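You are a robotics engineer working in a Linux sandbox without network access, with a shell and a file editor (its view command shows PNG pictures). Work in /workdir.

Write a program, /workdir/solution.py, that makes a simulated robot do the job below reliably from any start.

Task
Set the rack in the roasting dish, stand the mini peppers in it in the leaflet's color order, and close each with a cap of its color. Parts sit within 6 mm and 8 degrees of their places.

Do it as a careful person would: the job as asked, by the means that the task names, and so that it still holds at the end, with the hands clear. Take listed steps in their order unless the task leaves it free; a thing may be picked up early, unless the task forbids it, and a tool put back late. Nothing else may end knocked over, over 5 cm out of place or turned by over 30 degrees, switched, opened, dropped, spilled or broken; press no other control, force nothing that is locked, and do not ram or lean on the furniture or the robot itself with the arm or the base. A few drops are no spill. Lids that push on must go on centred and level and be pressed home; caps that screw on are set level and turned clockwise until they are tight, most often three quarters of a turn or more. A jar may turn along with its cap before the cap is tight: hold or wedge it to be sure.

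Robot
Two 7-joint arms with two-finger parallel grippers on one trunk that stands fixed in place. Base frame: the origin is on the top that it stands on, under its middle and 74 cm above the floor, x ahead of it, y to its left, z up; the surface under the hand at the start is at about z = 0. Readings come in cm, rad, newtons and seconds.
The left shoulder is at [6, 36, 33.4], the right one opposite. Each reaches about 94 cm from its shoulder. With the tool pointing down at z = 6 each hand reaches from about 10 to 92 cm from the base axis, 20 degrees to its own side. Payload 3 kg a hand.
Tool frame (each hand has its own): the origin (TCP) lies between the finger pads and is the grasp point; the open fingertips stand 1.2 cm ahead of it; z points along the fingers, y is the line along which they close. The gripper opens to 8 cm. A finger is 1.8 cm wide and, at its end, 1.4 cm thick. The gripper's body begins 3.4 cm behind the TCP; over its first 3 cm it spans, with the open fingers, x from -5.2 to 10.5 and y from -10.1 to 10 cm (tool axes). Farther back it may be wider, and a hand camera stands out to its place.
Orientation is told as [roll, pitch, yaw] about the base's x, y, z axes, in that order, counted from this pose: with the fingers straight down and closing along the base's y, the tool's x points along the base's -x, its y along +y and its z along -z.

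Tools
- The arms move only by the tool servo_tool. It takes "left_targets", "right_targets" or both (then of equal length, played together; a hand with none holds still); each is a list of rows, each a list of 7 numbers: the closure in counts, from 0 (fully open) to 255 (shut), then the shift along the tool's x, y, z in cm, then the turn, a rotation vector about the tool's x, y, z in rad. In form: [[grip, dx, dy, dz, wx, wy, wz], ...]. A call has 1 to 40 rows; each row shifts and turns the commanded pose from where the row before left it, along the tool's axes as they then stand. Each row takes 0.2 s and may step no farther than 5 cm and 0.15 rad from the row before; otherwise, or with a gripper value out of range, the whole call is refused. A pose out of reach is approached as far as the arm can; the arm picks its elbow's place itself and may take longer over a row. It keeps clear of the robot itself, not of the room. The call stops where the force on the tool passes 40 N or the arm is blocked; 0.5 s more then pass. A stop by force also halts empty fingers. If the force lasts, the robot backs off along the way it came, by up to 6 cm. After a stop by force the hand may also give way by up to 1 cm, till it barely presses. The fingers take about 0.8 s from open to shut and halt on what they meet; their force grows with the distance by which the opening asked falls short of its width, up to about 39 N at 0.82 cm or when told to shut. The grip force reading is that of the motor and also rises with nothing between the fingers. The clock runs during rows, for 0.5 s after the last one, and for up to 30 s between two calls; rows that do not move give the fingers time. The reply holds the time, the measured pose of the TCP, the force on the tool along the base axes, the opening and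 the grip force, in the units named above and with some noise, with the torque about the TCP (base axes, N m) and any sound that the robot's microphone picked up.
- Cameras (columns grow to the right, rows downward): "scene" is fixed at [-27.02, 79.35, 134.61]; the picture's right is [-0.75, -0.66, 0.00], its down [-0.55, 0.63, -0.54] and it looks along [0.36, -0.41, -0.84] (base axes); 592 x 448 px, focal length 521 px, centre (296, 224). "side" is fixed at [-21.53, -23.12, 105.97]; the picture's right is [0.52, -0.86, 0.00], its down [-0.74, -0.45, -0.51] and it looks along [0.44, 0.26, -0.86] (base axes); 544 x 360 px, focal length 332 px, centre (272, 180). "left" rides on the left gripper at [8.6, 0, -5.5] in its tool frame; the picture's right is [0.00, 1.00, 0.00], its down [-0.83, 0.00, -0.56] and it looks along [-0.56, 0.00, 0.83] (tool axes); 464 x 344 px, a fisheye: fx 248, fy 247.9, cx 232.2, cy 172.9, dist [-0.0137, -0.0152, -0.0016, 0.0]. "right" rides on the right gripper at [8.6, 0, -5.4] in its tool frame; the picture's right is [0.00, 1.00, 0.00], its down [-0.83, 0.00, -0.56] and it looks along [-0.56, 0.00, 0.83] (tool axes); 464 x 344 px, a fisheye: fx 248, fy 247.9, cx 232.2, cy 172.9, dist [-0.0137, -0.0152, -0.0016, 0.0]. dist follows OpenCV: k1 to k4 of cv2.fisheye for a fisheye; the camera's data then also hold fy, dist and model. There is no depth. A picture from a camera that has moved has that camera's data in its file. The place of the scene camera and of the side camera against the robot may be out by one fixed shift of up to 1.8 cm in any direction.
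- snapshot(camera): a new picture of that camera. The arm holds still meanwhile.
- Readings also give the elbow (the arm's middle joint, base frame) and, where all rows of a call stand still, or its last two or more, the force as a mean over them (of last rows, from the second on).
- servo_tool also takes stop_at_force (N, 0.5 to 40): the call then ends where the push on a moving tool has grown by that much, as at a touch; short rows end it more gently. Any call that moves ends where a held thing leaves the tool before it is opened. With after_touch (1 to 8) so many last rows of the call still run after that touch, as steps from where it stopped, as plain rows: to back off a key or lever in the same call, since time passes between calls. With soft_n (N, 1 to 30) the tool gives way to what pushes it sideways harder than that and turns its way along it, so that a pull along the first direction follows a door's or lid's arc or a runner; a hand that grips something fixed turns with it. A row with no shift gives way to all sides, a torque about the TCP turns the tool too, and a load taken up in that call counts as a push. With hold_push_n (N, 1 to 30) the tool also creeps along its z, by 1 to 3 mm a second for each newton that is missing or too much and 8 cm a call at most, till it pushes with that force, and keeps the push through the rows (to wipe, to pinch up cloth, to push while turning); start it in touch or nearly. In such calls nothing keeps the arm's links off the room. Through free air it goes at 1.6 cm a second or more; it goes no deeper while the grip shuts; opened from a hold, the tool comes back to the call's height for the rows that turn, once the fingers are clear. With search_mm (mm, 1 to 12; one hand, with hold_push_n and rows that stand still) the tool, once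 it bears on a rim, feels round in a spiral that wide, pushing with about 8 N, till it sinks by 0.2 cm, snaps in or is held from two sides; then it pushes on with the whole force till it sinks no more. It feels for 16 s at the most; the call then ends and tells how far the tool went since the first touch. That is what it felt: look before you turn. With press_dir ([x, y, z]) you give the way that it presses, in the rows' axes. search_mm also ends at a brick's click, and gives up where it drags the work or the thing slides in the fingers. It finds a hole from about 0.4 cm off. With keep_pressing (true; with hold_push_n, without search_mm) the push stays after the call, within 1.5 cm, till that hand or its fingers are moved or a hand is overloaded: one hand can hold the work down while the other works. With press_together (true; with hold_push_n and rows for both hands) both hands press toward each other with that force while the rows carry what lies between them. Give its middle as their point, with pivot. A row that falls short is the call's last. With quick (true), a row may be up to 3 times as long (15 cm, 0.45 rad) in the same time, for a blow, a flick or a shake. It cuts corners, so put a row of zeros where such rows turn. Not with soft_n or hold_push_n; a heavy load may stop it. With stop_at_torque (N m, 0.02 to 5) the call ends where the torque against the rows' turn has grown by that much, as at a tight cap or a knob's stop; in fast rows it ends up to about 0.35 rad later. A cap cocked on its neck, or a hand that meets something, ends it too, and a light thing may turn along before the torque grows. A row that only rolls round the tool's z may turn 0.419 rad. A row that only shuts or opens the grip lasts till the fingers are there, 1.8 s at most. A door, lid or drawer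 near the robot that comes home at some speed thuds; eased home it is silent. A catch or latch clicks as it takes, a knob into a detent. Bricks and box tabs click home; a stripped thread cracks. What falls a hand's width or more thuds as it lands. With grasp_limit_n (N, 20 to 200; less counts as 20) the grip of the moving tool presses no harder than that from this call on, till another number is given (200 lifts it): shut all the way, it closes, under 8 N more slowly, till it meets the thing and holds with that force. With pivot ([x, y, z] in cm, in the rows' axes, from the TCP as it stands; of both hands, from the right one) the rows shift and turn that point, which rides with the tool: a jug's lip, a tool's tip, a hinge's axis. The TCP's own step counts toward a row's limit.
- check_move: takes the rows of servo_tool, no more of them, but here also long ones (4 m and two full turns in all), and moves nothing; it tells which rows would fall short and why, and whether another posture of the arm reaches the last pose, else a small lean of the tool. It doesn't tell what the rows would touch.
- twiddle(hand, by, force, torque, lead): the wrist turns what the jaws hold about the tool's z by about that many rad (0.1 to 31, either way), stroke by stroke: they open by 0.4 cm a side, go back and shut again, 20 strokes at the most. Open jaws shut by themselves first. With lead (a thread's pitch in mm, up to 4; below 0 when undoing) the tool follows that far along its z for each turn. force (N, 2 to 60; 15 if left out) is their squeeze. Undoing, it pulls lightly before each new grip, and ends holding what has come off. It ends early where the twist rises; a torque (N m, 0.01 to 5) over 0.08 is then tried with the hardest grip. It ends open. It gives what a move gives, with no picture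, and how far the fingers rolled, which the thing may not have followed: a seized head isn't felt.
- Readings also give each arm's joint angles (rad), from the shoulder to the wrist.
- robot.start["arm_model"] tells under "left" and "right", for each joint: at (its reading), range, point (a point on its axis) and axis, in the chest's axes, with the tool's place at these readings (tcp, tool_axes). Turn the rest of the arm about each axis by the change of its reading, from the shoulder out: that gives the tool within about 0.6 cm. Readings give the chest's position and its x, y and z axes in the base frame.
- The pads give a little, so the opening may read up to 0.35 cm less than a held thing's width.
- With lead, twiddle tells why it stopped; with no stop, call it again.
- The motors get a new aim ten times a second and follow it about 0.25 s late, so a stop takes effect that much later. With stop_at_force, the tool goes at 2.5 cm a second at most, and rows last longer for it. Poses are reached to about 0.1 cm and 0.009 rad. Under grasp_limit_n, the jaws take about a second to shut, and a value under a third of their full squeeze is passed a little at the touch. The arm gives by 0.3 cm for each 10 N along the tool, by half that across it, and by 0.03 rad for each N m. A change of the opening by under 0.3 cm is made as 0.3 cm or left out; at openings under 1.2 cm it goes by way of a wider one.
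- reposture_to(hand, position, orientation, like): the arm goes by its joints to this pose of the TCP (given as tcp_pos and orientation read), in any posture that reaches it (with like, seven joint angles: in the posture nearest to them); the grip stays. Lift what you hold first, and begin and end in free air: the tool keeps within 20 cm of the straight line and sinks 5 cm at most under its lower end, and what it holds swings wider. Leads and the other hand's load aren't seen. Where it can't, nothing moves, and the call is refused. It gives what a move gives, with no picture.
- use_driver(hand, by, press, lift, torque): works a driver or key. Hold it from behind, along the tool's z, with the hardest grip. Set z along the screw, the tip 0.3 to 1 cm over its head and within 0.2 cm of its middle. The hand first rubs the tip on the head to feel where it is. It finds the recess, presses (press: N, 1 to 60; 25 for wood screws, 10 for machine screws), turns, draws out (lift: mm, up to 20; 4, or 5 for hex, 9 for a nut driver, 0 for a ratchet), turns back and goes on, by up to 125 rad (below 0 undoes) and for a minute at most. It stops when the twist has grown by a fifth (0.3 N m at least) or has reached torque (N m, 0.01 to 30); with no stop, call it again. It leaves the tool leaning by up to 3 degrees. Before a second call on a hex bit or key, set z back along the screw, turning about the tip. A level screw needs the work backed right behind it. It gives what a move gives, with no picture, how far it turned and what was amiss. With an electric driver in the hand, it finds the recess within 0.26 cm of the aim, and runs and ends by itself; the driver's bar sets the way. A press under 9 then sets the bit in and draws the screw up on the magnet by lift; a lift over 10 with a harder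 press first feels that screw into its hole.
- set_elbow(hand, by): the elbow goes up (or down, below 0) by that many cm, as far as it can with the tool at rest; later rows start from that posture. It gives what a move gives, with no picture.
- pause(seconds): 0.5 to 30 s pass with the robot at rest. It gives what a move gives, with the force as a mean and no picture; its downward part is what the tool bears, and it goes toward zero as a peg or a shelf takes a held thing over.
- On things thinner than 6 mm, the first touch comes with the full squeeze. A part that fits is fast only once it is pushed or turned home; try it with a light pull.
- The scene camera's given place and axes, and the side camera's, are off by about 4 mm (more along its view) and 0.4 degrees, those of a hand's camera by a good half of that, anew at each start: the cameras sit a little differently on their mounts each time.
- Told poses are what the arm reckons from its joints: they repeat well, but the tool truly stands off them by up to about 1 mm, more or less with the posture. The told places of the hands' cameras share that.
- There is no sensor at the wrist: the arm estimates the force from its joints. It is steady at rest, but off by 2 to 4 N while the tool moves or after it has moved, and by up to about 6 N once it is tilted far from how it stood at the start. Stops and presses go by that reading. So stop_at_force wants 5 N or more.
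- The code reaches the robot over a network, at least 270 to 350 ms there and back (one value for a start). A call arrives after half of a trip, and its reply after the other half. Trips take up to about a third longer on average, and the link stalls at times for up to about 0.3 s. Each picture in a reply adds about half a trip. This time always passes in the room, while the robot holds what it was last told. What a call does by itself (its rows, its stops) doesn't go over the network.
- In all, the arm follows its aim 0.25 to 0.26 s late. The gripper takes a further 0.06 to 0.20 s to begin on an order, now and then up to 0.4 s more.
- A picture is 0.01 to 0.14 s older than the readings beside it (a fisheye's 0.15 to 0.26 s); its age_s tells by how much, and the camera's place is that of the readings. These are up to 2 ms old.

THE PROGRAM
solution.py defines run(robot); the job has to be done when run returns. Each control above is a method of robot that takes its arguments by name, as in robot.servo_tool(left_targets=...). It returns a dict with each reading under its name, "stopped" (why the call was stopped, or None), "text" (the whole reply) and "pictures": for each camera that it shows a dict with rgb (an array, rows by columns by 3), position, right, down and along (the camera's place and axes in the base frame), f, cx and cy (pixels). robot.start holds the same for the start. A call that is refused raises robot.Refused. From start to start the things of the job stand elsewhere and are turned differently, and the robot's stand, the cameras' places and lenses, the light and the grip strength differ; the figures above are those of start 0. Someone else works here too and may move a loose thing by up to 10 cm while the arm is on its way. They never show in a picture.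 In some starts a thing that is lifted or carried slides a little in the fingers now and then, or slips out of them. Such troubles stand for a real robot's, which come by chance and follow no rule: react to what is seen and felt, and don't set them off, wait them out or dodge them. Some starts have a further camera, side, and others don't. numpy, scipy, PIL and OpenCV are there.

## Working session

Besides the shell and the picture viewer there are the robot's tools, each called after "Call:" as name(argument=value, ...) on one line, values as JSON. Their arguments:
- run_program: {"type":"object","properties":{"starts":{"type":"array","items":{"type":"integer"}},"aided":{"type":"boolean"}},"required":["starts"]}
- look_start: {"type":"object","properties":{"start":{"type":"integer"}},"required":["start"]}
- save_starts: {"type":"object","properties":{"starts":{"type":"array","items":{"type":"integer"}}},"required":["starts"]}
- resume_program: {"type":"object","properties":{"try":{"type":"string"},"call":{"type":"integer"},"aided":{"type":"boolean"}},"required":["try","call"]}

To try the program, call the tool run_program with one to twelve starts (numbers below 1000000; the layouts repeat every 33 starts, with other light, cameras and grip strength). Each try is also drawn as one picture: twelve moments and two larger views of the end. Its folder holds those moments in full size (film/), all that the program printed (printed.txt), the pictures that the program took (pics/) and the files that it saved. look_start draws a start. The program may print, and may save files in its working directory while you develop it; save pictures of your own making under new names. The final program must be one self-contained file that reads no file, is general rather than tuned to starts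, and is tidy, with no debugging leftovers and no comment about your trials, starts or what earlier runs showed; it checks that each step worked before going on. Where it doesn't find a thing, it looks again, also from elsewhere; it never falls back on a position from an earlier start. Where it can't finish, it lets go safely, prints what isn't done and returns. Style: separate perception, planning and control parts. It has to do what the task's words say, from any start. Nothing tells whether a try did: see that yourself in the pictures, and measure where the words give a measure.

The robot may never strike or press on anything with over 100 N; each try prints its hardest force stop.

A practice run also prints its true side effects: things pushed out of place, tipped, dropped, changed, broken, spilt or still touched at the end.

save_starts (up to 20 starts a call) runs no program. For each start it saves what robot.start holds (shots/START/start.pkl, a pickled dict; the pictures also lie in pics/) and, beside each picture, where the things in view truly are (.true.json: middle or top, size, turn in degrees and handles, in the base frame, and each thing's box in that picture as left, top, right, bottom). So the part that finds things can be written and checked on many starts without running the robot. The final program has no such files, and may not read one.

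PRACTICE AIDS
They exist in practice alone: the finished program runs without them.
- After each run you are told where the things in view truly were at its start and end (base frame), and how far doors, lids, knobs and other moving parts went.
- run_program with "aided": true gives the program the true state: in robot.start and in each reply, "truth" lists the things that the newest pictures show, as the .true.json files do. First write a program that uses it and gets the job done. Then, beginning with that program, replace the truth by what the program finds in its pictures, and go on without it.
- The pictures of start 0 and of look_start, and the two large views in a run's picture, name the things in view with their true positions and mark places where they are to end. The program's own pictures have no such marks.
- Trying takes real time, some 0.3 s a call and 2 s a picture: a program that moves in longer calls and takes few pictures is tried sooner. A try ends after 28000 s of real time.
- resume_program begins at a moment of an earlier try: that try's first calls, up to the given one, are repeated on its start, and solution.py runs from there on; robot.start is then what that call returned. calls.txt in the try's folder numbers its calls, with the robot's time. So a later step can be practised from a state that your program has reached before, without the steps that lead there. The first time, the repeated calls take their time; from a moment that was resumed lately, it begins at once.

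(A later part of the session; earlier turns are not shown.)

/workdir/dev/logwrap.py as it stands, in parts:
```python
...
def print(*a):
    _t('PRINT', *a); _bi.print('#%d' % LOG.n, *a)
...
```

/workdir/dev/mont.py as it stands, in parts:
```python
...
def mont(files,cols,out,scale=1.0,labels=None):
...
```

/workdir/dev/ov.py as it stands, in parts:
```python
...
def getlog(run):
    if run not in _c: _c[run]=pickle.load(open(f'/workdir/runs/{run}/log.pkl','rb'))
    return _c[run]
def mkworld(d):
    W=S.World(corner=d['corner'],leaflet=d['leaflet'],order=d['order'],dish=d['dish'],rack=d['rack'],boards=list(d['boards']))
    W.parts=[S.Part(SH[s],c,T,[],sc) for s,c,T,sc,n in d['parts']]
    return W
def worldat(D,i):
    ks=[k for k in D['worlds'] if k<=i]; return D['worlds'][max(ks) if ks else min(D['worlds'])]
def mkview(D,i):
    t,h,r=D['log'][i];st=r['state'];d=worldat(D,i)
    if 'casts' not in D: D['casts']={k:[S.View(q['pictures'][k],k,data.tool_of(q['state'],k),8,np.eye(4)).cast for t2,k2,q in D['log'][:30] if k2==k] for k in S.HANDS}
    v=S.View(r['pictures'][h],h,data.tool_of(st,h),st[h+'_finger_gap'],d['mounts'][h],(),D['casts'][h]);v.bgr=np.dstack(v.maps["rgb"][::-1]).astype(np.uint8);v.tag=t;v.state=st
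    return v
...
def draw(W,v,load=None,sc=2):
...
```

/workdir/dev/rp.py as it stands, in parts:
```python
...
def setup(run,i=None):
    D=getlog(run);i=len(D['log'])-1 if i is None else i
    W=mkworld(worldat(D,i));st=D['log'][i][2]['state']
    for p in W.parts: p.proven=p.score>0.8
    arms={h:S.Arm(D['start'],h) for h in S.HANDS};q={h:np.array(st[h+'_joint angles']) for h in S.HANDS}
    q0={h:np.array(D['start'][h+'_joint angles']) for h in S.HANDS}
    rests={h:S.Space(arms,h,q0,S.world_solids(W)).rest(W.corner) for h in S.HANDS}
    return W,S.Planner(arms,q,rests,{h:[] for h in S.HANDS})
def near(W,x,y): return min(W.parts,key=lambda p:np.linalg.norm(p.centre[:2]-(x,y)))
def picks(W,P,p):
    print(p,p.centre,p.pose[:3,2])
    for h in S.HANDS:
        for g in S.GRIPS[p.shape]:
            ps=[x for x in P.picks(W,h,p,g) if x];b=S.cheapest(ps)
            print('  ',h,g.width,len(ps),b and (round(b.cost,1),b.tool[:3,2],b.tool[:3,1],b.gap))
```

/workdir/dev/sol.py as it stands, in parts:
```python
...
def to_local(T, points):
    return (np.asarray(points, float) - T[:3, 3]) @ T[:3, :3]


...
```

Call:
run_program(starts=[287,288,290,291,292,293,294,295,296], aided=true)

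```text
start 287: the program ran to its end; ended at 991 s after 494 calls; force stops 1, the hardest at 40 N; side effects: none; picture: runs/038_start287/film.png
truly, at the start (base frame, cm): cream roasting dish middle [30.5, 18.0, 1.7], turned -89.0 degrees; steel pepper rack middle [27.2, 59.2, 2.5], turned -86.0 degrees; red mini pepper middle [14.9, -16.9, 2.8], turned 62.0 degrees; red pepper cap middle [51.9, 54.6, 2.9], turned -90.0 degrees; yellow mini pepper middle [33.3, -10.5, 3.8], turned -65.0 degrees; yellow pepper cap middle [44.0, 46.9, 2.9], turned -50.0 degrees; green mini pepper middle [31.0, -45.8, 2.3], turned 20.0 degrees; green pepper cap middle [42.6, 71.7, 2.9], turned 51.0 degrees; orange mini pepper middle [24.7, -26.5, 3.8], turned -15.0 degrees; orange pepper cap middle [51.9, 62.4, 2.9], turned 30.0 degrees; orange mini pepper middle [33.3, -18.5, 3.8], turned 10.0 degrees; orange pepper cap middle [54.8, 43.7, 2.9], turned 147.0 degrees; green mini pepper middle [25.2, -7.2, 3.8], turned -159.0 degrees; green pepper cap middle [44.0, 54.6, 2.9], turned 110.0 degrees; yellow mini pepper middle [21.5, -36.4, 3.8], turned -63.0 degrees; yellow pepper cap middle [54.9, 76.3, 2.1], turned -135.0 degrees
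truly, at the end (base frame, cm): cream roasting dish middle [30.5, 18.0, 1.7], turned -89.0 degrees; steel pepper rack middle [30.6, 17.9, 2.9], turned -89.0 degrees; red mini pepper middle [34.6, 30.2, 3.2], turned 45.0 degrees; red pepper cap middle [26.4, 5.8, 7.3], turned 125.0 degrees; yellow mini pepper middle [34.6, 22.1, 3.2], turned 18.0 degrees; yellow pepper cap middle [34.8, 22.2, 7.3], turned -41.0 degrees; green mini pepper middle [34.8, 14.1, 3.2], turned 54.0 degrees; green pepper cap middle [34.7, 14.1, 7.3], turned -39.0 degrees; orange mini pepper middle [26.0, 29.7, 3.2], turned -64.0 degrees; orange pepper cap middle [25.9, 29.8, 7.3], turned -56.0 degrees; orange mini pepper middle [35.0, 6.2, 3.2], turned 39.0 degrees; orange pepper cap middle [34.9, 6.3, 7.3], turned -5.0 degrees; green mini pepper middle [26.0, 21.7, 3.2], turned 147.0 degrees; green pepper cap middle [26.0, 21.9, 7.3], turned 63.0 degrees; yellow mini pepper middle [26.3, 13.6, 3.2], turned 174.0 degrees; yellow pepper cap middle [26.2, 13.7, 7.3], turned 174.0 degrees
#87 Trying again: no steady way to take the green pepper was found.
#144 DROP yellow pepper [-2.4  2.5 13.2]
#147 Trying again: the yellow pepper slipped out of the fingers.
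#219 Trying again: the green pepper can't be taken as it lies.
#274 DROP green cap [-0.8 -3.6 16.3]
#277 Trying again: the green cap slipped out of the fingers.
#293 Trying again: the fingers closed to 3.9 cm on the green cap.
#301 Trying again: the fingers closed to 3.7 cm on the green cap.
#340 Trying again: a finger touched something on its way to the green cap.
#494 The job is done.
cpu 103 pics 117 t 991.3 MB 348

start 288: the program ran to its end; ended at 934 s after 465 calls; force stops 0; side effects: none; picture: runs/038_start288/film.png
truly, at the start (base frame, cm): cream roasting dish middle [30.4, 17.1, 1.7], turned -88.0 degrees; steel pepper rack middle [28.2, 62.2, 2.5], turned -99.0 degrees; red mini pepper middle [15.0, -26.7, 2.8], turned 104.0 degrees; red pepper cap middle [55.1, 54.9, 2.9], turned -96.0 degrees; yellow mini pepper middle [33.1, -9.9, 3.8], turned -39.0 degrees; yellow pepper cap middle [46.4, 48.0, 2.9], turned -56.0 degrees; green mini pepper middle [37.3, -46.4, 2.3], turned -168.0 degrees; green pepper cap middle [48.3, 73.5, 2.9], turned 5.0 degrees; orange mini pepper middle [23.9, -24.6, 3.8], turned 171.0 degrees; orange pepper cap middle [55.9, 62.6, 2.9], turned 24.0 degrees; orange mini pepper middle [32.4, -19.9, 3.8], turned 159.0 degrees; orange pepper cap middle [56.7, 47.5, 2.9], turned 14.0 degrees; green mini pepper middle [16.0, -12.9, 2.8], turned 21.0 degrees; green pepper cap middle [47.2, 55.7, 2.9], turned 104.0 degrees; yellow mini pepper middle [27.5, -37.7, 3.8], turned -12.0 degrees; yellow pepper cap middle [56.7, 70.3, 2.9], turned 144.0 degrees
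truly, at the end (base frame, cm): cream roasting dish middle [30.4, 17.1, 1.7], turned -88.0 degrees; steel pepper rack middle [30.4, 17.1, 2.9], turned -88.0 degrees; red mini pepper middle [26.6, 4.9, 3.2], turned -114.0 degrees; red pepper cap middle [26.6, 4.9, 7.3], turned 164.0 degrees; yellow mini pepper middle [26.0, 13.0, 3.2], turned -49.0 degrees; yellow pepper cap middle [34.5, 21.4, 7.3], turned -117.0 degrees; green mini pepper middle [34.8, 13.2, 3.2], turned 167.0 degrees; green pepper cap middle [34.9, 13.3, 7.3], turned -69.0 degrees; orange mini pepper middle [34.9, 5.3, 3.2], turned -152.0 degrees; orange pepper cap middle [25.7, 29.1, 7.3], turned 121.0 degrees; orange mini pepper middle [25.5, 29.1, 3.2], turned -150.0 degrees; orange pepper cap middle [35.1, 5.3, 7.3], turned -59.0 degrees; green mini pepper middle [25.8, 21.1, 3.2], turned -87.0 degrees; green pepper cap middle [25.9, 21.1, 7.3], turned 24.0 degrees; yellow mini pepper middle [34.4, 21.5, 3.2], turned 36.0 degrees; yellow pepper cap middle [25.9, 13.1, 7.3], turned -36.0 degrees
#63 Trying again: the orange pepper slipped out of the fingers.
#85 Trying again: the fingers closed to 0.0 cm on the orange pepper.
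#178 DROP red pepper [ 7.3 -6.1 13.1]
#181 Trying again: the red pepper slipped out of the fingers.
#245 Trying again: the green pepper can't be taken as it lies.
#339 DROP red cap [-12.2   2.9  16.3]
#342 Trying again: the red cap slipped out of the fingers.
#465 The job is done.
cpu 87 pics 97 t 933.5 MB 327

start 290: the program ran to its end; ended at 1013 s after 477 calls; force stops 0; side effects: none; picture: runs/038_start290/film.png
truly, at the start (base frame, cm): cream roasting dish middle [27.1, 23.4, 1.7], turned -90.0 degrees; steel pepper rack middle [22.8, 65.4, 2.5], turned -91.0 degrees; red mini pepper middle [10.7, -17.2, 2.8], turned 84.0 degrees; red pepper cap middle [47.8, 59.5, 2.9], turned -92.0 degrees; yellow mini pepper middle [28.9, -1.8, 3.8], turned -80.0 degrees; yellow pepper cap middle [39.7, 52.0, 2.9], turned -52.0 degrees; green mini pepper middle [32.7, -31.3, 3.8], turned -89.0 degrees; green pepper cap middle [40.4, 75.3, 2.9], turned -12.0 degrees; orange mini pepper middle [17.7, -11.1, 3.8], turned -177.0 degrees; orange pepper cap middle [48.1, 67.2, 2.9], turned 28.0 degrees; orange mini pepper middle [28.3, -13.5, 3.8], turned 10.0 degrees; orange pepper cap middle [47.6, 51.7, 2.9], turned 68.0 degrees; green mini pepper middle [15.2, -3.3, 3.8], turned 17.0 degrees; green pepper cap middle [39.9, 59.7, 2.9], turned 108.0 degrees; yellow mini pepper middle [19.0, -40.5, 2.3], turned -173.0 degrees; yellow pepper cap middle [51.1, 78.5, 2.9], turned 16.0 degrees
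truly, at the end (base frame, cm): cream roasting dish middle [27.1, 23.4, 1.7], turned -90.0 degrees; steel pepper rack middle [27.2, 23.3, 2.9], turned -90.0 degrees; red mini pepper middle [31.5, 35.5, 3.2], turned 63.0 degrees; red pepper cap middle [22.9, 11.2, 7.3], turned -161.0 degrees; yellow mini pepper middle [22.8, 19.4, 3.2], turned -58.0 degrees; yellow pepper cap middle [31.4, 27.3, 7.3], turned -45.0 degrees; green mini pepper middle [22.8, 27.2, 3.2], turned -147.0 degrees; green pepper cap middle [31.5, 19.5, 7.3], turned -117.0 degrees; orange mini pepper middle [31.6, 11.3, 3.2], turned 172.0 degrees; orange pepper cap middle [22.7, 35.1, 7.3], turned -90.0 degrees; orange mini pepper middle [22.8, 35.2, 3.2], turned 31.0 degrees; orange pepper cap middle [31.4, 11.3, 7.3], turned 24.0 degrees; green mini pepper middle [31.6, 19.4, 3.2], turned 178.0 degrees; green pepper cap middle [22.7, 27.2, 7.3], turned 53.0 degrees; yellow mini pepper middle [31.3, 27.2, 3.2], turned -159.0 degrees; yellow pepper cap middle [22.9, 19.4, 7.3], turned -160.0 degrees
#143 DROP green pepper [ 1.5  2.1 13.3]
#146 Trying again: the green pepper slipped out of the fingers.
#214 Trying again: the yellow pepper slipped out of the fingers.
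#234 Trying again: the yellow pepper could not be set down there.
#302 DROP yellow cap [ 2.1 -4.1 16.3]
#305 Trying again: the yellow cap slipped out of the fingers.
#391 Trying again: the fingers closed to 0.0 cm on the yellow cap.
#465 Trying again: the yellow cap need not go there after all.
#477 The job is done.
cpu 89 pics 102 t 1013.1 MB 329

start 291: the program ran to its end; ended at 919 s after 444 calls; force stops 0; side effects: none; picture: runs/038_start291/film.png
truly, at the start (base frame, cm): cream roasting dish middle [31.3, 19.0, 1.7], turned -86.0 degrees; steel pepper rack middle [27.3, 60.4, 2.5], turned -97.0 degrees; red mini pepper middle [25.1, -10.8, 3.8], turned 73.0 degrees; red pepper cap middle [57.5, 54.4, 2.4], turned -173.0 degrees; yellow mini pepper middle [37.9, -6.4, 3.8], turned 8.0 degrees; yellow pepper cap middle [44.0, 46.9, 2.9], turned -50.0 degrees; green mini pepper middle [36.6, -45.4, 2.3], turned -12.0 degrees; green pepper cap middle [43.4, 72.1, 2.9], turned 75.0 degrees; orange mini pepper middle [24.7, -26.5, 3.8], turned -15.0 degrees; orange pepper cap middle [51.9, 62.4, 2.9], turned 30.0 degrees; orange mini pepper middle [35.9, -15.0, 3.8], turned 52.0 degrees; orange pepper cap middle [52.4, 43.8, 2.9], turned -13.0 degrees; green mini pepper middle [15.5, -21.6, 2.8], turned -122.0 degrees; green pepper cap middle [44.0, 54.6, 2.9], turned 110.0 degrees; yellow mini pepper middle [22.1, -38.1, 3.8], turned -177.0 degrees; yellow pepper cap middle [52.7, 76.4, 2.3], turned -110.0 degrees
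truly, at the end (base frame, cm): cream roasting dish middle [31.3, 19.0, 1.7], turned -86.0 degrees; steel pepper rack middle [31.3, 18.9, 2.9], turned -86.0 degrees; red mini pepper middle [34.6, 31.4, 3.2], turned 170.0 degrees; red pepper cap middle [34.7, 31.3, 7.3], turned 21.0 degrees; yellow mini pepper middle [35.2, 23.3, 3.2], turned 3.0 degrees; yellow pepper cap middle [27.3, 14.7, 7.3], turned -92.0 degrees; green mini pepper middle [35.7, 15.5, 3.2], turned -177.0 degrees; green pepper cap middle [26.7, 22.7, 7.3], turned -74.0 degrees; orange mini pepper middle [36.6, 7.5, 3.2], turned 43.0 degrees; orange pepper cap middle [26.3, 30.8, 7.3], turned 114.0 degrees; orange mini pepper middle [26.3, 30.7, 3.2], turned 139.0 degrees; orange pepper cap middle [36.6, 7.5, 7.3], turned -176.0 degrees; green mini pepper middle [26.6, 22.7, 3.2], turned -151.0 degrees; green pepper cap middle [35.8, 15.5, 7.3], turned 88.0 degrees; yellow mini pepper middle [27.2, 14.8, 3.2], turned 74.0 degrees; yellow pepper cap middle [35.4, 23.4, 7.3], turned -50.0 degrees
#144 DROP red pepper [10.6 -6.8 13.1]
#147 Trying again: the red pepper slipped out of the fingers.
#275 DROP red cap [-14.8   4.1  16.4]
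#278 Trying again: the red cap slipped out of the fingers.
#404 Trying again: no cap can be brought to its place.
#444 Not in place: red cap 5.
cpu 104 pics 116 t 919.3 MB 346

start 292: the program ran to its end; ended at 1247 s after 629 calls; force stops 0; side effects: none; picture: runs/038_start292/film.png
truly, at the start (base frame, cm): cream roasting dish middle [25.5, 23.0, 1.7], turned -90.0 degrees; steel pepper rack middle [22.4, 64.0, 2.5], turned -95.0 degrees; red mini pepper middle [19.7, -13.5, 3.8], turned -90.0 degrees; red pepper cap middle [47.7, 58.5, 2.9], turned -175.0 degrees; yellow mini pepper middle [38.8, -3.2, 2.3], turned -102.0 degrees; yellow pepper cap middle [41.0, 50.8, 2.9], turned 162.0 degrees; green mini pepper middle [30.4, -31.7, 3.8], turned 37.0 degrees; green pepper cap middle [38.2, 81.1, 2.3], turned 64.0 degrees; orange mini pepper middle [11.0, -10.1, 2.8], turned 98.0 degrees; orange pepper cap middle [47.0, 67.4, 2.9], turned 30.0 degrees; orange mini pepper middle [28.3, -13.5, 3.8], turned 10.0 degrees; orange pepper cap middle [52.6, 50.6, 2.3], turned 97.0 degrees; green mini pepper middle [19.7, -5.5, 3.8], turned 35.0 degrees; green pepper cap middle [39.0, 59.6, 2.9], turned 110.0 degrees; yellow mini pepper middle [19.3, -26.2, 3.8], turned 146.0 degrees; yellow pepper cap middle [48.0, 77.6, 2.9], turned -8.0 degrees
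truly, at the end (base frame, cm): cream roasting dish middle [25.5, 23.0, 1.7], turned -90.0 degrees; steel pepper rack middle [25.3, 22.9, 2.9], turned -90.0 degrees; red mini pepper middle [29.9, 35.0, 3.2], turned -90.0 degrees; red pepper cap middle [21.2, 10.9, 7.3], turned 41.0 degrees; yellow mini pepper middle [29.8, 27.1, 3.2], turned 70.0 degrees; yellow pepper cap middle [21.0, 18.9, 7.3], turned -28.0 degrees; green mini pepper middle [21.1, 27.0, 3.2], turned 29.0 degrees; green pepper cap middle [29.8, 18.9, 7.3], turned 99.0 degrees; orange mini pepper middle [29.4, 11.0, 3.2], turned 79.0 degrees; orange pepper cap middle [21.2, 35.0, 7.3], turned -79.0 degrees; orange mini pepper middle [21.3, 35.0, 3.2], turned -15.0 degrees; orange pepper cap middle [29.6, 11.0, 7.3], turned -103.0 degrees; green mini pepper middle [29.7, 18.9, 3.2], turned -37.0 degrees; green pepper cap middle [21.1, 27.1, 7.3], turned 55.0 degrees; yellow mini pepper middle [21.1, 19.0, 3.2], turned 35.0 degrees; yellow pepper cap middle [29.9, 27.1, 7.3], turned 23.0 degrees
#65 Trying again: no steady way to take the orange pepper was found.
#156 DROP orange pepper [11.7  4.  13.2]
#159 Trying again: the orange pepper slipped out of the fingers.
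#311 Trying again: the orange cap could not be set down there.
#415 DROP green cap [ 2.9  1.7 16.4]
#418 Trying again: the green cap slipped out of the fingers.
#427 Trying again: the green cap can't be taken as it lies.
#455 Trying again: the fingers closed to 3.9 cm on the green cap.
#629 The job is done.
cpu 99 pics 118 t 1246.7 MB 360

start 293: the program ran to its end; ended at 1113 s after 539 calls; force stops 0; side effects: none; picture: runs/038_start293/film.png
truly, at the start (base frame, cm): cream roasting dish middle [31.2, 18.6, 1.7], turned -90.0 degrees; steel pepper rack middle [27.0, 60.7, 2.5], turned -92.0 degrees; red mini pepper middle [23.7, -19.5, 3.8], turned -91.0 degrees; red pepper cap middle [53.1, 58.2, 2.9], turned -146.0 degrees; yellow mini pepper middle [43.8, -9.5, 2.3], turned -92.0 degrees; yellow pepper cap middle [44.0, 46.9, 2.9], turned -50.0 degrees; green mini pepper middle [31.7, -46.9, 2.3], turned -8.0 degrees; green pepper cap middle [44.0, 70.1, 2.9], turned -10.0 degrees; orange mini pepper middle [23.5, -27.5, 3.8], turned -16.0 degrees; orange pepper cap middle [55.9, 67.3, 2.9], turned 76.0 degrees; orange mini pepper middle [43.6, -20.3, 2.3], turned 74.0 degrees; orange pepper cap middle [55.6, 44.3, 2.9], turned -169.0 degrees; green mini pepper middle [15.4, -11.3, 2.8], turned -141.0 degrees; green pepper cap middle [44.0, 54.6, 2.9], turned 110.0 degrees; yellow mini pepper middle [21.2, -39.7, 3.8], turned 2.0 degrees; yellow pepper cap middle [54.8, 76.4, 2.3], turned -56.0 degrees
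truly, at the end (base frame, cm): cream roasting dish middle [31.2, 18.6, 1.7], turned -90.0 degrees; steel pepper rack middle [31.4, 18.5, 2.9], turned -91.0 degrees; red mini pepper middle [27.0, 6.5, 3.2], turned 115.0 degrees; red pepper cap middle [26.9, 6.5, 7.3], turned -179.0 degrees; yellow mini pepper middle [35.5, 22.3, 3.2], turned 18.0 degrees; yellow pepper cap middle [27.0, 14.4, 7.3], turned -79.0 degrees; green mini pepper middle [35.8, 14.3, 3.2], turned -171.0 degrees; green pepper cap middle [27.1, 22.4, 7.3], turned -121.0 degrees; orange mini pepper middle [27.1, 30.6, 3.2], turned -77.0 degrees; orange pepper cap middle [35.4, 6.5, 7.3], turned -48.0 degrees; orange mini pepper middle [35.6, 6.4, 3.2], turned 138.0 degrees; orange pepper cap middle [27.0, 30.4, 7.3], turned 103.0 degrees; green mini pepper middle [27.0, 22.5, 3.2], turned -168.0 degrees; green pepper cap middle [35.7, 14.3, 7.3], turned -124.0 degrees; yellow mini pepper middle [27.1, 14.5, 3.2], turned -98.0 degrees; yellow pepper cap middle [35.5, 22.4, 7.3], turned 29.0 degrees
#130 DROP red pepper [11.1 -6.1 13.2]
#133 Trying again: the red pepper slipped out of the fingers.
#368 DROP green cap [ 1.9  4.  16.5]
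#371 Trying again: the green cap slipped out of the fingers.
#398 Trying again: the green cap can't be taken as it lies.
#427 Trying again: the fingers closed to 3.4 cm on the green cap.
#539 The job is done.
cpu 92 pics 113 t 1112.4 MB 342

start 294: the program ran to its end; ended at 902 s after 444 calls; force stops 0; side effects: none; picture: runs/038_start294/film.png
truly, at the start (base frame, cm): cream roasting dish middle [32.0, 19.1, 1.7], turned -92.0 degrees; steel pepper rack middle [28.8, 58.4, 2.5], turned -91.0 degrees; red mini pepper middle [15.7, -20.8, 2.8], turned 128.0 degrees; red pepper cap middle [51.9, 54.6, 2.9], turned -90.0 degrees; yellow mini pepper middle [43.9, -8.2, 2.3], turned -112.0 degrees; yellow pepper cap middle [44.0, 46.9, 2.9], turned -50.0 degrees; green mini pepper middle [44.7, -18.4, 2.3], turned 66.0 degrees; green pepper cap middle [44.0, 70.2, 2.9], turned -10.0 degrees; orange mini pepper middle [24.7, -26.5, 3.8], turned -15.0 degrees; orange pepper cap middle [51.9, 62.4, 2.9], turned 30.0 degrees; orange mini pepper middle [29.4, -16.4, 3.8], turned 97.0 degrees; orange pepper cap middle [57.6, 47.7, 2.3], turned 95.0 degrees; green mini pepper middle [21.3, -7.3, 3.8], turned 3.0 degrees; green pepper cap middle [44.0, 54.6, 2.9], turned 110.0 degrees; yellow mini pepper middle [21.2, -37.6, 3.8], turned 51.0 degrees; yellow pepper cap middle [53.6, 74.4, 2.9], turned 16.0 degrees
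truly, at the end (base frame, cm): cream roasting dish middle [32.0, 19.1, 1.7], turned -92.0 degrees; steel pepper rack middle [32.1, 19.0, 2.9], turned -92.0 degrees; red mini pepper middle [36.8, 30.7, 3.2], turned 71.0 degrees; red pepper cap middle [27.1, 7.0, 7.3], turned 148.0 degrees; yellow mini pepper middle [36.4, 22.7, 3.2], turned 22.0 degrees; yellow pepper cap middle [27.4, 15.2, 7.3], turned -127.0 degrees; green mini pepper middle [27.8, 23.1, 3.2], turned 124.0 degrees; green pepper cap middle [27.8, 23.0, 7.3], turned -132.0 degrees; orange mini pepper middle [28.2, 30.9, 3.2], turned -59.0 degrees; orange pepper cap middle [28.1, 30.9, 7.3], turned -50.0 degrees; orange mini pepper middle [35.7, 6.8, 3.2], turned 48.0 degrees; orange pepper cap middle [35.7, 6.8, 7.3], turned -146.0 degrees; green mini pepper middle [36.0, 14.8, 3.2], turned -57.0 degrees; green pepper cap middle [35.9, 14.8, 7.3], turned 34.0 degrees; yellow mini pepper middle [27.4, 15.1, 3.2], turned -73.0 degrees; yellow pepper cap middle [36.4, 22.7, 7.3], turned 87.0 degrees
#129 DROP red pepper [11.5 -6.3 13.2]
#132 Trying again: the red pepper slipped out of the fingers.
#277 Trying again: the fingers closed to 3.4 cm on the yellow cap.
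#284 Trying again: the yellow cap slipped out of the fingers.
#349 DROP red cap [11.6 -2.4 16.6]
#352 Trying again: the red cap slipped out of the fingers.
#444 The job is done.
cpu 77 pics 96 t 902.0 MB 327

start 295: the program ran to its end; ended at 957 s after 451 calls; force stops 0; side effects: none; picture: runs/038_start295/film.png
truly, at the start (base frame, cm): cream roasting dish middle [31.8, 16.6, 1.7], turned -85.0 degrees; steel pepper rack middle [27.6, 63.3, 2.5], turned -86.0 degrees; red mini pepper middle [13.5, -17.1, 2.3], turned -103.0 degrees; red pepper cap middle [54.1, 54.9, 2.9], turned 169.0 degrees; yellow mini pepper middle [28.0, -10.0, 3.8], turned -83.0 degrees; yellow pepper cap middle [44.0, 46.9, 2.9], turned -50.0 degrees; green mini pepper middle [35.8, -36.6, 3.8], turned -151.0 degrees; green pepper cap middle [48.9, 76.3, 2.1], turned 173.0 degrees; orange mini pepper middle [24.7, -26.5, 3.8], turned -15.0 degrees; orange pepper cap middle [57.8, 63.8, 2.1], turned 31.0 degrees; orange mini pepper middle [40.3, -15.0, 2.8], turned -67.0 degrees; orange pepper cap middle [51.9, 46.9, 2.9], turned 70.0 degrees; green mini pepper middle [14.8, -8.6, 2.8], turned 171.0 degrees; green pepper cap middle [44.0, 54.6, 2.9], turned 110.0 degrees; yellow mini pepper middle [26.9, -45.7, 2.3], turned -25.0 degrees; yellow pepper cap middle [57.2, 75.7, 2.3], turned 25.0 degrees
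truly, at the end (base frame, cm): cream roasting dish middle [31.8, 16.6, 1.7], turned -85.0 degrees; steel pepper rack middle [31.8, 16.5, 2.9], turned -86.0 degrees; red mini pepper middle [28.6, 4.2, 3.2], turned 156.0 degrees; red pepper cap middle [28.7, 4.3, 7.3], turned 111.0 degrees; yellow mini pepper middle [27.9, 12.2, 3.2], turned -46.0 degrees; yellow pepper cap middle [28.0, 12.3, 7.3], turned -150.0 degrees; green mini pepper middle [27.4, 20.2, 3.2], turned 172.0 degrees; green pepper cap middle [27.4, 20.2, 7.3], turned -146.0 degrees; orange mini pepper middle [26.6, 28.1, 3.2], turned -62.0 degrees; orange pepper cap middle [37.2, 5.0, 7.3], turned -73.0 degrees; orange mini pepper middle [37.2, 5.0, 3.2], turned -53.0 degrees; orange pepper cap middle [26.6, 28.3, 7.3], turned -1.0 degrees; green mini pepper middle [36.4, 12.9, 3.2], turned 109.0 degrees; green pepper cap middle [36.5, 13.0, 7.3], turned -144.0 degrees; yellow mini pepper middle [35.9, 20.8, 3.2], turned -105.0 degrees; yellow pepper cap middle [35.9, 20.9, 7.3], turned -150.0 degrees
#147 Trying again: the red pepper can't be taken as it lies.
#177 Trying again: the yellow pepper could not be set down there.
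#228 DROP red pepper [12.7 -2.3 13. ]
#231 Trying again: the red pepper slipped out of the fingers.
#356 DROP green cap [ 2.1  0.7 16.5]
#359 Trying again: the green cap slipped out of the fingers.
#451 The job is done.
cpu 91 pics 99 t 957.2 MB 331

start 296: the program ran to its end; ended at 869 s after 433 calls; force stops 0; side effects: none; picture: runs/038_start296/film.png
truly, at the start (base frame, cm): cream roasting dish middle [30.6, 18.5, 1.7], turned -83.0 degrees; steel pepper rack middle [29.5, 62.3, 2.5], turned -91.0 degrees; red mini pepper middle [13.5, -23.1, 2.8], turned 52.0 degrees; red pepper cap middle [52.9, 54.2, 2.9], turned -91.0 degrees; yellow mini pepper middle [32.0, -7.6, 3.8], turned -156.0 degrees; yellow pepper cap middle [44.9, 46.6, 2.9], turned -51.0 degrees; green mini pepper middle [32.6, -41.6, 2.8], turned 59.0 degrees; green pepper cap middle [44.7, 73.9, 2.9], turned 133.0 degrees; orange mini pepper middle [22.0, -24.0, 3.8], turned 34.0 degrees; orange pepper cap middle [52.9, 62.0, 2.9], turned 29.0 degrees; orange mini pepper middle [30.0, -18.7, 3.8], turned 12.0 degrees; orange pepper cap middle [58.6, 46.1, 2.3], turned -170.0 degrees; green mini pepper middle [20.6, -8.5, 3.8], turned 163.0 degrees; green pepper cap middle [44.9, 54.3, 2.9], turned 109.0 degrees; yellow mini pepper middle [23.4, -38.4, 3.8], turned 128.0 degrees; yellow pepper cap middle [53.0, 69.8, 2.9], turned 149.0 degrees
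truly, at the end (base frame, cm): cream roasting dish middle [30.6, 18.5, 1.7], turned -83.0 degrees; steel pepper rack middle [30.6, 18.5, 2.9], turned -83.0 degrees; red mini pepper middle [27.8, 5.9, 3.2], turned -24.0 degrees; red pepper cap middle [27.7, 6.0, 7.3], turned 174.0 degrees; yellow mini pepper middle [26.9, 13.8, 3.2], turned -139.0 degrees; yellow pepper cap middle [34.5, 23.1, 7.3], turned -91.0 degrees; green mini pepper middle [25.8, 22.1, 3.2], turned 49.0 degrees; green pepper cap middle [35.4, 14.9, 7.3], turned 30.0 degrees; orange mini pepper middle [24.9, 29.9, 3.2], turned 27.0 degrees; orange pepper cap middle [24.8, 29.7, 7.3], turned 143.0 degrees; orange mini pepper middle [36.4, 7.0, 3.2], turned 10.0 degrees; orange pepper cap middle [36.3, 7.1, 7.3], turned 53.0 degrees; green mini pepper middle [35.3, 14.9, 3.2], turned -167.0 degrees; green pepper cap middle [25.7, 21.9, 7.3], turned 3.0 degrees; yellow mini pepper middle [34.3, 23.1, 3.2], turned 50.0 degrees; yellow pepper cap middle [26.8, 14.0, 7.3], turned 38.0 degrees
#172 DROP orange pepper [15.8  7.1 13.2]
#175 Trying again: the orange pepper slipped out of the fingers.
#319 DROP green cap [ 6.3  0.5 16.2]
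#322 Trying again: the green cap slipped out of the fingers.
#433 The job is done.
cpu 77 pics 98 t 868.6 MB 329
```

```bash
cd /workdir/dev; export OMP_NUM_THREADS=1; python3 judge.py $(ls ../runs | grep ^038) 2>&1 | cut -c1-200; grep -n "STOP" ../runs/038_start287/trace.txt | cut -c1-260; tail -26 ../runs/038_start291/trace.txt | cut -c1-200
```

```text
038_start287 rack [0.1 0.1] 0.2 | n 7 7 pepper/rack 0.22/0.26 /dish 0.13/0.32 | cap/pepper 0.14/0.22 /rack 0.22/0.40 /dish 0.14/0.25 z [3.2, 7.3] tilt 0 dish err [-0.03 -0.02]
038_start288 rack [0. 0.] 0.1 | n 7 7 pepper/rack 0.22/0.31 /dish 0.22/0.32 | cap/pepper 0.14/0.20 /rack 0.15/0.36 /dish 0.14/0.35 z [3.2, 7.3] tilt 0 dish err [-0.08  0.06]
038_start290 rack [0.1 0.1] -0.1 | n 7 7 pepper/rack 0.13/0.22 /dish 0.18/0.24 | cap/pepper 0.14/0.20 /rack 0.13/0.25 /dish 0.14/0.28 z [3.2, 7.3] tilt 0 dish err [0.07 0.01]
038_start291 rack [ 0.1  -0.01] 0.1 | n 7 7 pepper/rack 0.24/0.32 /dish 0.16/0.25 | cap/pepper 0.10/0.22 /rack 0.22/0.36 /dish 0.14/0.27 z [3.2, 7.3] tilt 0 dish err [-0.12 -0.02]
038_start292 rack [ 0.1 -0.2] 0.1 | n 7 7 pepper/rack 0.18/0.29 /dish 0.11/0.33 | cap/pepper 0.10/0.20 /rack 0.19/0.36 /dish 0.14/0.22 z [3.2, 7.3] tilt 0 dish err [0.03 0.12]
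038_start293 rack [0.1 0.2] -0.3 | n 7 7 pepper/rack 0.15/0.29 /dish 0.24/0.42 | cap/pepper 0.14/0.22 /rack 0.16/0.28 /dish 0.23/0.35 z [3.2, 7.3] tilt 0 dish err [0.22 0.09]
038_start294 rack [0.1 0.1] -0.1 | n 7 7 pepper/rack 0.25/0.26 /dish 0.24/0.35 | cap/pepper 0.10/0.10 /rack 0.26/0.35 /dish 0.25/0.34 z [3.2, 7.3] tilt 0 dish err [ 0.03 -0.25]
038_start295 rack [ 0.1  -0.01] -0.4 | n 7 7 pepper/rack 0.10/0.29 /dish 0.16/0.21 | cap/pepper 0.14/0.20 /rack 0.21/0.33 /dish 0.16/0.23 z [3.2, 7.3] tilt 0 dish err [-0.   0.1]
038_start296 rack [0. 0.] 0.1 | n 7 7 pepper/rack 0.15/0.23 /dish 0.15/0.24 | cap/pepper 0.20/0.22 /rack 0.15/0.22 /dish 0.15/0.24 z [3.2, 7.3] tilt 0 dish err [0.2  0.02]
242:#183 t373 c51    servo left [34.69, 21.95, 4.87] gap 4.8 F [0.0, 0.7, 0.4] {'stop_at_force': 8.0}  STOP stopped in row 18 (left hand): the force on the tool changed by as much as was asked; the commanded pose now lies on the row's line, as far along as t
424:#321 t657 c80    servo right [34.11, -16.22, 5.39] gap 4.82 F [0.5, 1.3, 0.1] {'stop_at_force': 8.0}  STOP stopped in row 18 (right hand): the force on the tool changed by as much as was asked; the commanded pose now lies on the row's line, as far along as
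444:#338 t685 c83    servo left [27.09, 18.78, 5.48] gap 6.96 F [2.1, 0.8, 1.6] {'stop_at_force': 8.0}  STOP stopped in row 16 (left hand): the force on the tool passed its limit at 40 N (the readings are from after the stop); the commanded pose is now the me
466:#355 t716 c85    servo left [27.94, 61.92, 2.03] gap 4.44 F [2.6, 1.5, 1.7] {'stop_at_force': 8.0}  STOP stopped in row 18 (left hand): the force on the tool changed by as much as was asked; the commanded pose now lies on the row's line, as far along as t
531:#405 t816 c94    servo left [34.37, 30.23, 7.54] gap 4.54 F [-0.3, -0.7, 1.8] {'stop_at_force': 8.0}  STOP stopped in row 18 (left hand): the force on the tool changed by as much as was asked; the commanded pose now lies on the row's line, as far along as 
#439 t910 c103    repos left [40.24, 38.77, 15.75] gap 5.68 F [-0.2, 1.2, 1.9]   
#440 t910 c103 take_in -> pic114 10P 8C dish[31.27, 19.11, -85.6] rack[31.38, 19.02, 0.4, -85.49]
#441 t914 c104    repos left [37.43, 42.91, 15.76] gap 5.68 F [0.6, -0.1, 1.3]   
#442 t914 c104 take_in -> pic115 10P 8C dish[31.27, 19.11, -85.6] rack[31.38, 19.02, 0.4, -85.49]
#442 t914 c104 stand_back 
   yellow pepper c[11.28, 95.74, 2.46] tilt86 s0.76 v2 UNPROVEN
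   orange pepper c[26.36, 30.83, 3.3] tilt0 s0.88 v3
   green pepper c[26.65, 22.83, 3.3] tilt0 s0.96 v3
   red pepper c[34.63, 31.45, 3.3] tilt0 s0.95 v3
   yellow pepper c[27.25, 14.83, 3.3] tilt0 s0.97 v3
   yellow pepper c[35.34, 23.36, 3.3] tilt0 s0.98 v3
   red pepper c[28.01, 6.79, 3.3] tilt0 s0.99 v3
   orange pepper c[36.62, 7.4, 3.3] tilt0 s0.99 v3
   green pepper c[35.69, 15.49, 3.31] tilt0 s0.96 v3
   orange cap c[26.26, 30.82, 6.5] tilt0 s0.99 v3
   green cap c[26.74, 22.86, 6.5] tilt0 s1.00 v3
   red cap c[35.66, 38.78, 2.15] tilt128 s0.94 v3
   yellow pepper c[2.24, 84.32, 2.53] tilt86 s0.74 v1 UNPROVEN
   red cap c[34.74, 31.42, 6.5] tilt0 s0.99 v3
   yellow cap c[27.45, 14.78, 6.5] tilt0 s0.98 v3
   yellow cap c[35.32, 23.52, 6.5] tilt0 s0.97 v3
   green cap c[35.83, 15.46, 6.5] tilt0 s1.00 v3
   orange cap c[36.57, 7.56, 6.5] tilt0 s0.98 v1
#443 t917 c104    repos left [42.56, 53.76, 28.29] gap 5.68 F [0.4, -0.4, 2.4]   
#444 t919 c104    repos left [41.98, 61.06, 43.41] gap 5.68 F [1.3, -0.7, 1.7]   
#444 t919 c104 PRINT Not in place: red cap 5.
```

```bash
cd /workdir/dev; export OMP_NUM_THREADS=1; cat ../src/70_control.py; sed -n 436,447p ../runs/038_start287/trace.txt | cut -c1-330; cat > q.py <<'E'
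from rp import *
from ov import draw
D=getlog('038_start291');n=len(D['log']);ims=[]
for i in (n-6,n-2,n-1):
    W=mkworld(worldat(D,i));ims.append(draw(W,mkview(D,i)))
W,P=setup('038_start291');p=near(W,35.7,38.8);picks(W,P,p)
print(S.to_local(W.dish,p.centre))
mont(ims,3,'/workdir/view/a.png',0.5,['']*len(ims))
E
python3 q.py; grep -n "def hand_balls" -A22 ../src/40_arm.py
```

```text
# ----------------------------------------------------------------------------------------------
# Control
# ----------------------------------------------------------------------------------------------

FULL_GAP, SHUT = 8.0, 255


class Control:
    """Moves the arms and the fingers, and checks that they went where they were sent."""

    def __init__(self, robot):
        self.robot = robot
        self.arms = {hand: Arm(robot.start, hand) for hand in HANDS}
        self.state = robot.start
        self.closure = dict.fromkeys(HANDS, 0)

    def tool(self, hand):
        rotation = Rotation.from_euler("xyz", self.state[f"{hand}_orientation"]).as_matrix() @ TOOL_DOWN
        return pose(self.state[f"{hand}_tcp_pos"], rotation)

    def postures(self):
        return {hand: np.array(self.state[f"{hand}_joint angles"], float) for hand in HANDS}

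    def gap(self, hand):
        return self.state[f"{hand}_finger_gap"]

    def stopped_by(self, *reasons):
        return any(reason in (self.state.get("stopped") or "") for reason in reasons)

    def lost_hold(self):
        return self.stopped_by("left the tool")

    def bumped(self):
        return self.stopped_by("passed its limit", "was blocked")

    def picture(self, hand):
        return self.robot.snapshot(camera=hand)["pictures"][hand]

    def servo(self, hand, rows, **options):
        self.state = self.robot.servo_tool(**{f"{hand}_targets": [[float(v) for v in row] for row in rows]}, **options)

    def rows_to(self, hand, goal, step):
        now = self.tool(hand)
        shift = goal[:3, 3] - now[:3, 3]
        spin = Rotation.from_matrix(now[:3, :3].T @ goal[:3, :3]).as_rotvec()
        count = int(np.clip(np.ceil(max(np.linalg.norm(shift) / step, np.linalg.norm(spin) / 0.1)), 1, 38))
        frames = now[:3, :3] @ Rotation.from_rotvec(np.outer(np.arange(count) / count, spin)).as_matrix()
        return [[self.closure[hand], *(shift / count) @ frame, *spin / count] for frame in frames]

    def slide(self, hand, goal):
        """Move the tool in a straight line through free air."""
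        self.servo(hand, self.rows_to(hand, goal, 1.5))

    def lower(self, hand, goal, touch):
        """Move the tool down to the goal, stopping at a touch. Gives how far above it it ended."""
        self.servo(hand, self.rows_to(hand, goal, 0.4), stop_at_force=touch)
        return self.tool(hand)[2, 3] - goal[2, 3]

    def repose(self, hand, q):
        """Go to the posture by the joints. Returns False if the robot refuses that."""
        goal = self.arms[hand].forward(q)[0]
        orientation = Rotation.from_matrix(goal[:3, :3] @ TOOL_DOWN).as_euler("xyz")
        try:
            self.state = self.robot.reposture_to(hand=hand, position=goal[:3, 3].tolist(),
                                                 orientation=orientation.tolist(), like=q.tolist())
        except self.robot.Refused:
            return False
        return True

    def open(self, hand, gap=FULL_GAP):
        closure = round(SHUT * (1 - gap / FULL_GAP))
        if closure != self.closure[hand]:
            self.closure[hand] = closure
            self.servo(hand, [[closure, 0, 0, 0, 0, 0, 0]])

    def close(self, hand, force):
        self.closure[hand] = SHUT
        self.servo(hand, [[SHUT, 0, 0, 0, 0, 0, 0]], grasp_limit_n=force)
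        return self.gap(hand)


#331 t671 c82 take_in -> pic81 9P 8C dish[30.48, 18.03, -88.94] rack[30.28, 17.98, 0.4, -88.72]
#332 t674 c82    repos left [27.33, 18.88, 13.79] gap 6.45 F [-1.3, -0.4, -1.1]   
#333 t674 c82 take_in -> pic82 9P 8C dish[30.48, 18.03, -88.94] rack[30.28, 17.98, 0.4, -88.72]
#334 t677 c83    repos left [27.23, 18.8, 13.76] gap 6.45 F [0.5, 1.1, 1.5]   
#335 t678 c83    servo left [27.22, 18.8, 13.76] gap 6.96 F [0.5, 1.1, 1.4]   
#336 t678 c83 take_in -> pic83 9P 8C dish[30.48, 18.03, -88.94] rack[30.28, 17.98, 0.4, -88.72]
#336 t678 c83 take green cap c[27.13, 18.8, 4.08] tilt2 s0.99 v3 | left tcp[27.1, 18.8, 4.7] z[-0.24, -0.28, -0.93] cost6.1 | left tcp[28.0, 62.0, 1.8] z[-0.0, -0.34, -0.94] cost2.1
#337 t681 c83    servo left [27.08, 18.84, 10.75] gap 6.96 F [2.2, 1.4, 1.5]   
#338 t685 c83    servo left [27.09, 18.78, 5.48] gap 6.96 F [2.1, 0.8, 1.6] {'stop_at_force': 8.0}  STOP stopped in row 16 (left hand): the force on the tool passed its limit at 40 N (the readings are from after the stop); the commanded pose is now the me
#339 t687 c83    servo left [27.06, 18.85, 14.53] gap 6.96 F [2.4, 0.7, -0.5]   
#340 t687 c83 take_in -> pic84 9P 8C dish[30.48, 18.03, -88.94] rack[30.28, 17.98, 0.4, -88.72]
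#340 t687 c83 PRINT Trying again: a finger touched something on its way to the green cap.
red cap [35.66 38.78  2.15] [-0.52 -0.58 -0.62]
   left 4.6 0 None
   right 4.6 0 None
[-19.27   5.89   2.15]
10:def hand_balls(gap):
11-    """The gripper as balls (x, y, z, radius) in the tool frame, at a given opening."""
12-    finger = np.vstack([balls(grid((-0.6, 0.0, 0.6), (0.35, 1.15), (0.9, 0.0)), 0.4),
13-                        balls(grid((-0.5, 0.5), (1.45,), (-1.0,)), 0.55),
14-                        balls(grid((-0.5, 0.5), (1.95,), (-1.9, -2.9)), 0.7)]) + (0, gap / 2, 0, 0)
15-    return np.vstack([
16-        finger, finger * (1, -1, 1, 1),
17-        balls(grid((-0.9, 0.9), np.linspace(-9.2, 9.2, 13), (-4.6,)), 1.2),
18-        balls(grid((0.0,), np.linspace(-7.8, 7.8, 7), (-6.6, -9.0)), 2.9),
19-        balls(grid((-4.6, -3.4), (-1.1, 0.0, 1.1), (-4.7, -6.3, -7.8)), 0.75),
20-        balls(grid((9.2,), (-1.0, 0.0, 1.0), (-5.3,)), 0.75),
21-        balls(grid((9.3,), (-0.6, 0.6), (-6.5,)), 1.9),
22-        balls([(6.6, 0, -8.0), (4.6, 0, -9.0)], 1.1),
23-        balls([(0, 5.0, -14.0), (0, 7.6, -13.7), (0, -8.5, -12.0)], 2.4),
24-        balls([(0, 0, -14.0)], 5.0)])
25-
26-
27-class Arm:
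28-    """Kinematics of one arm, for arrays of postures."""
29-
30-    def __init__(self, start, hand):
31-        model = start["arm_model"][hand]
32-        chest = pose(start["chest position"], np.array(start["chest axes"], float).T)
```

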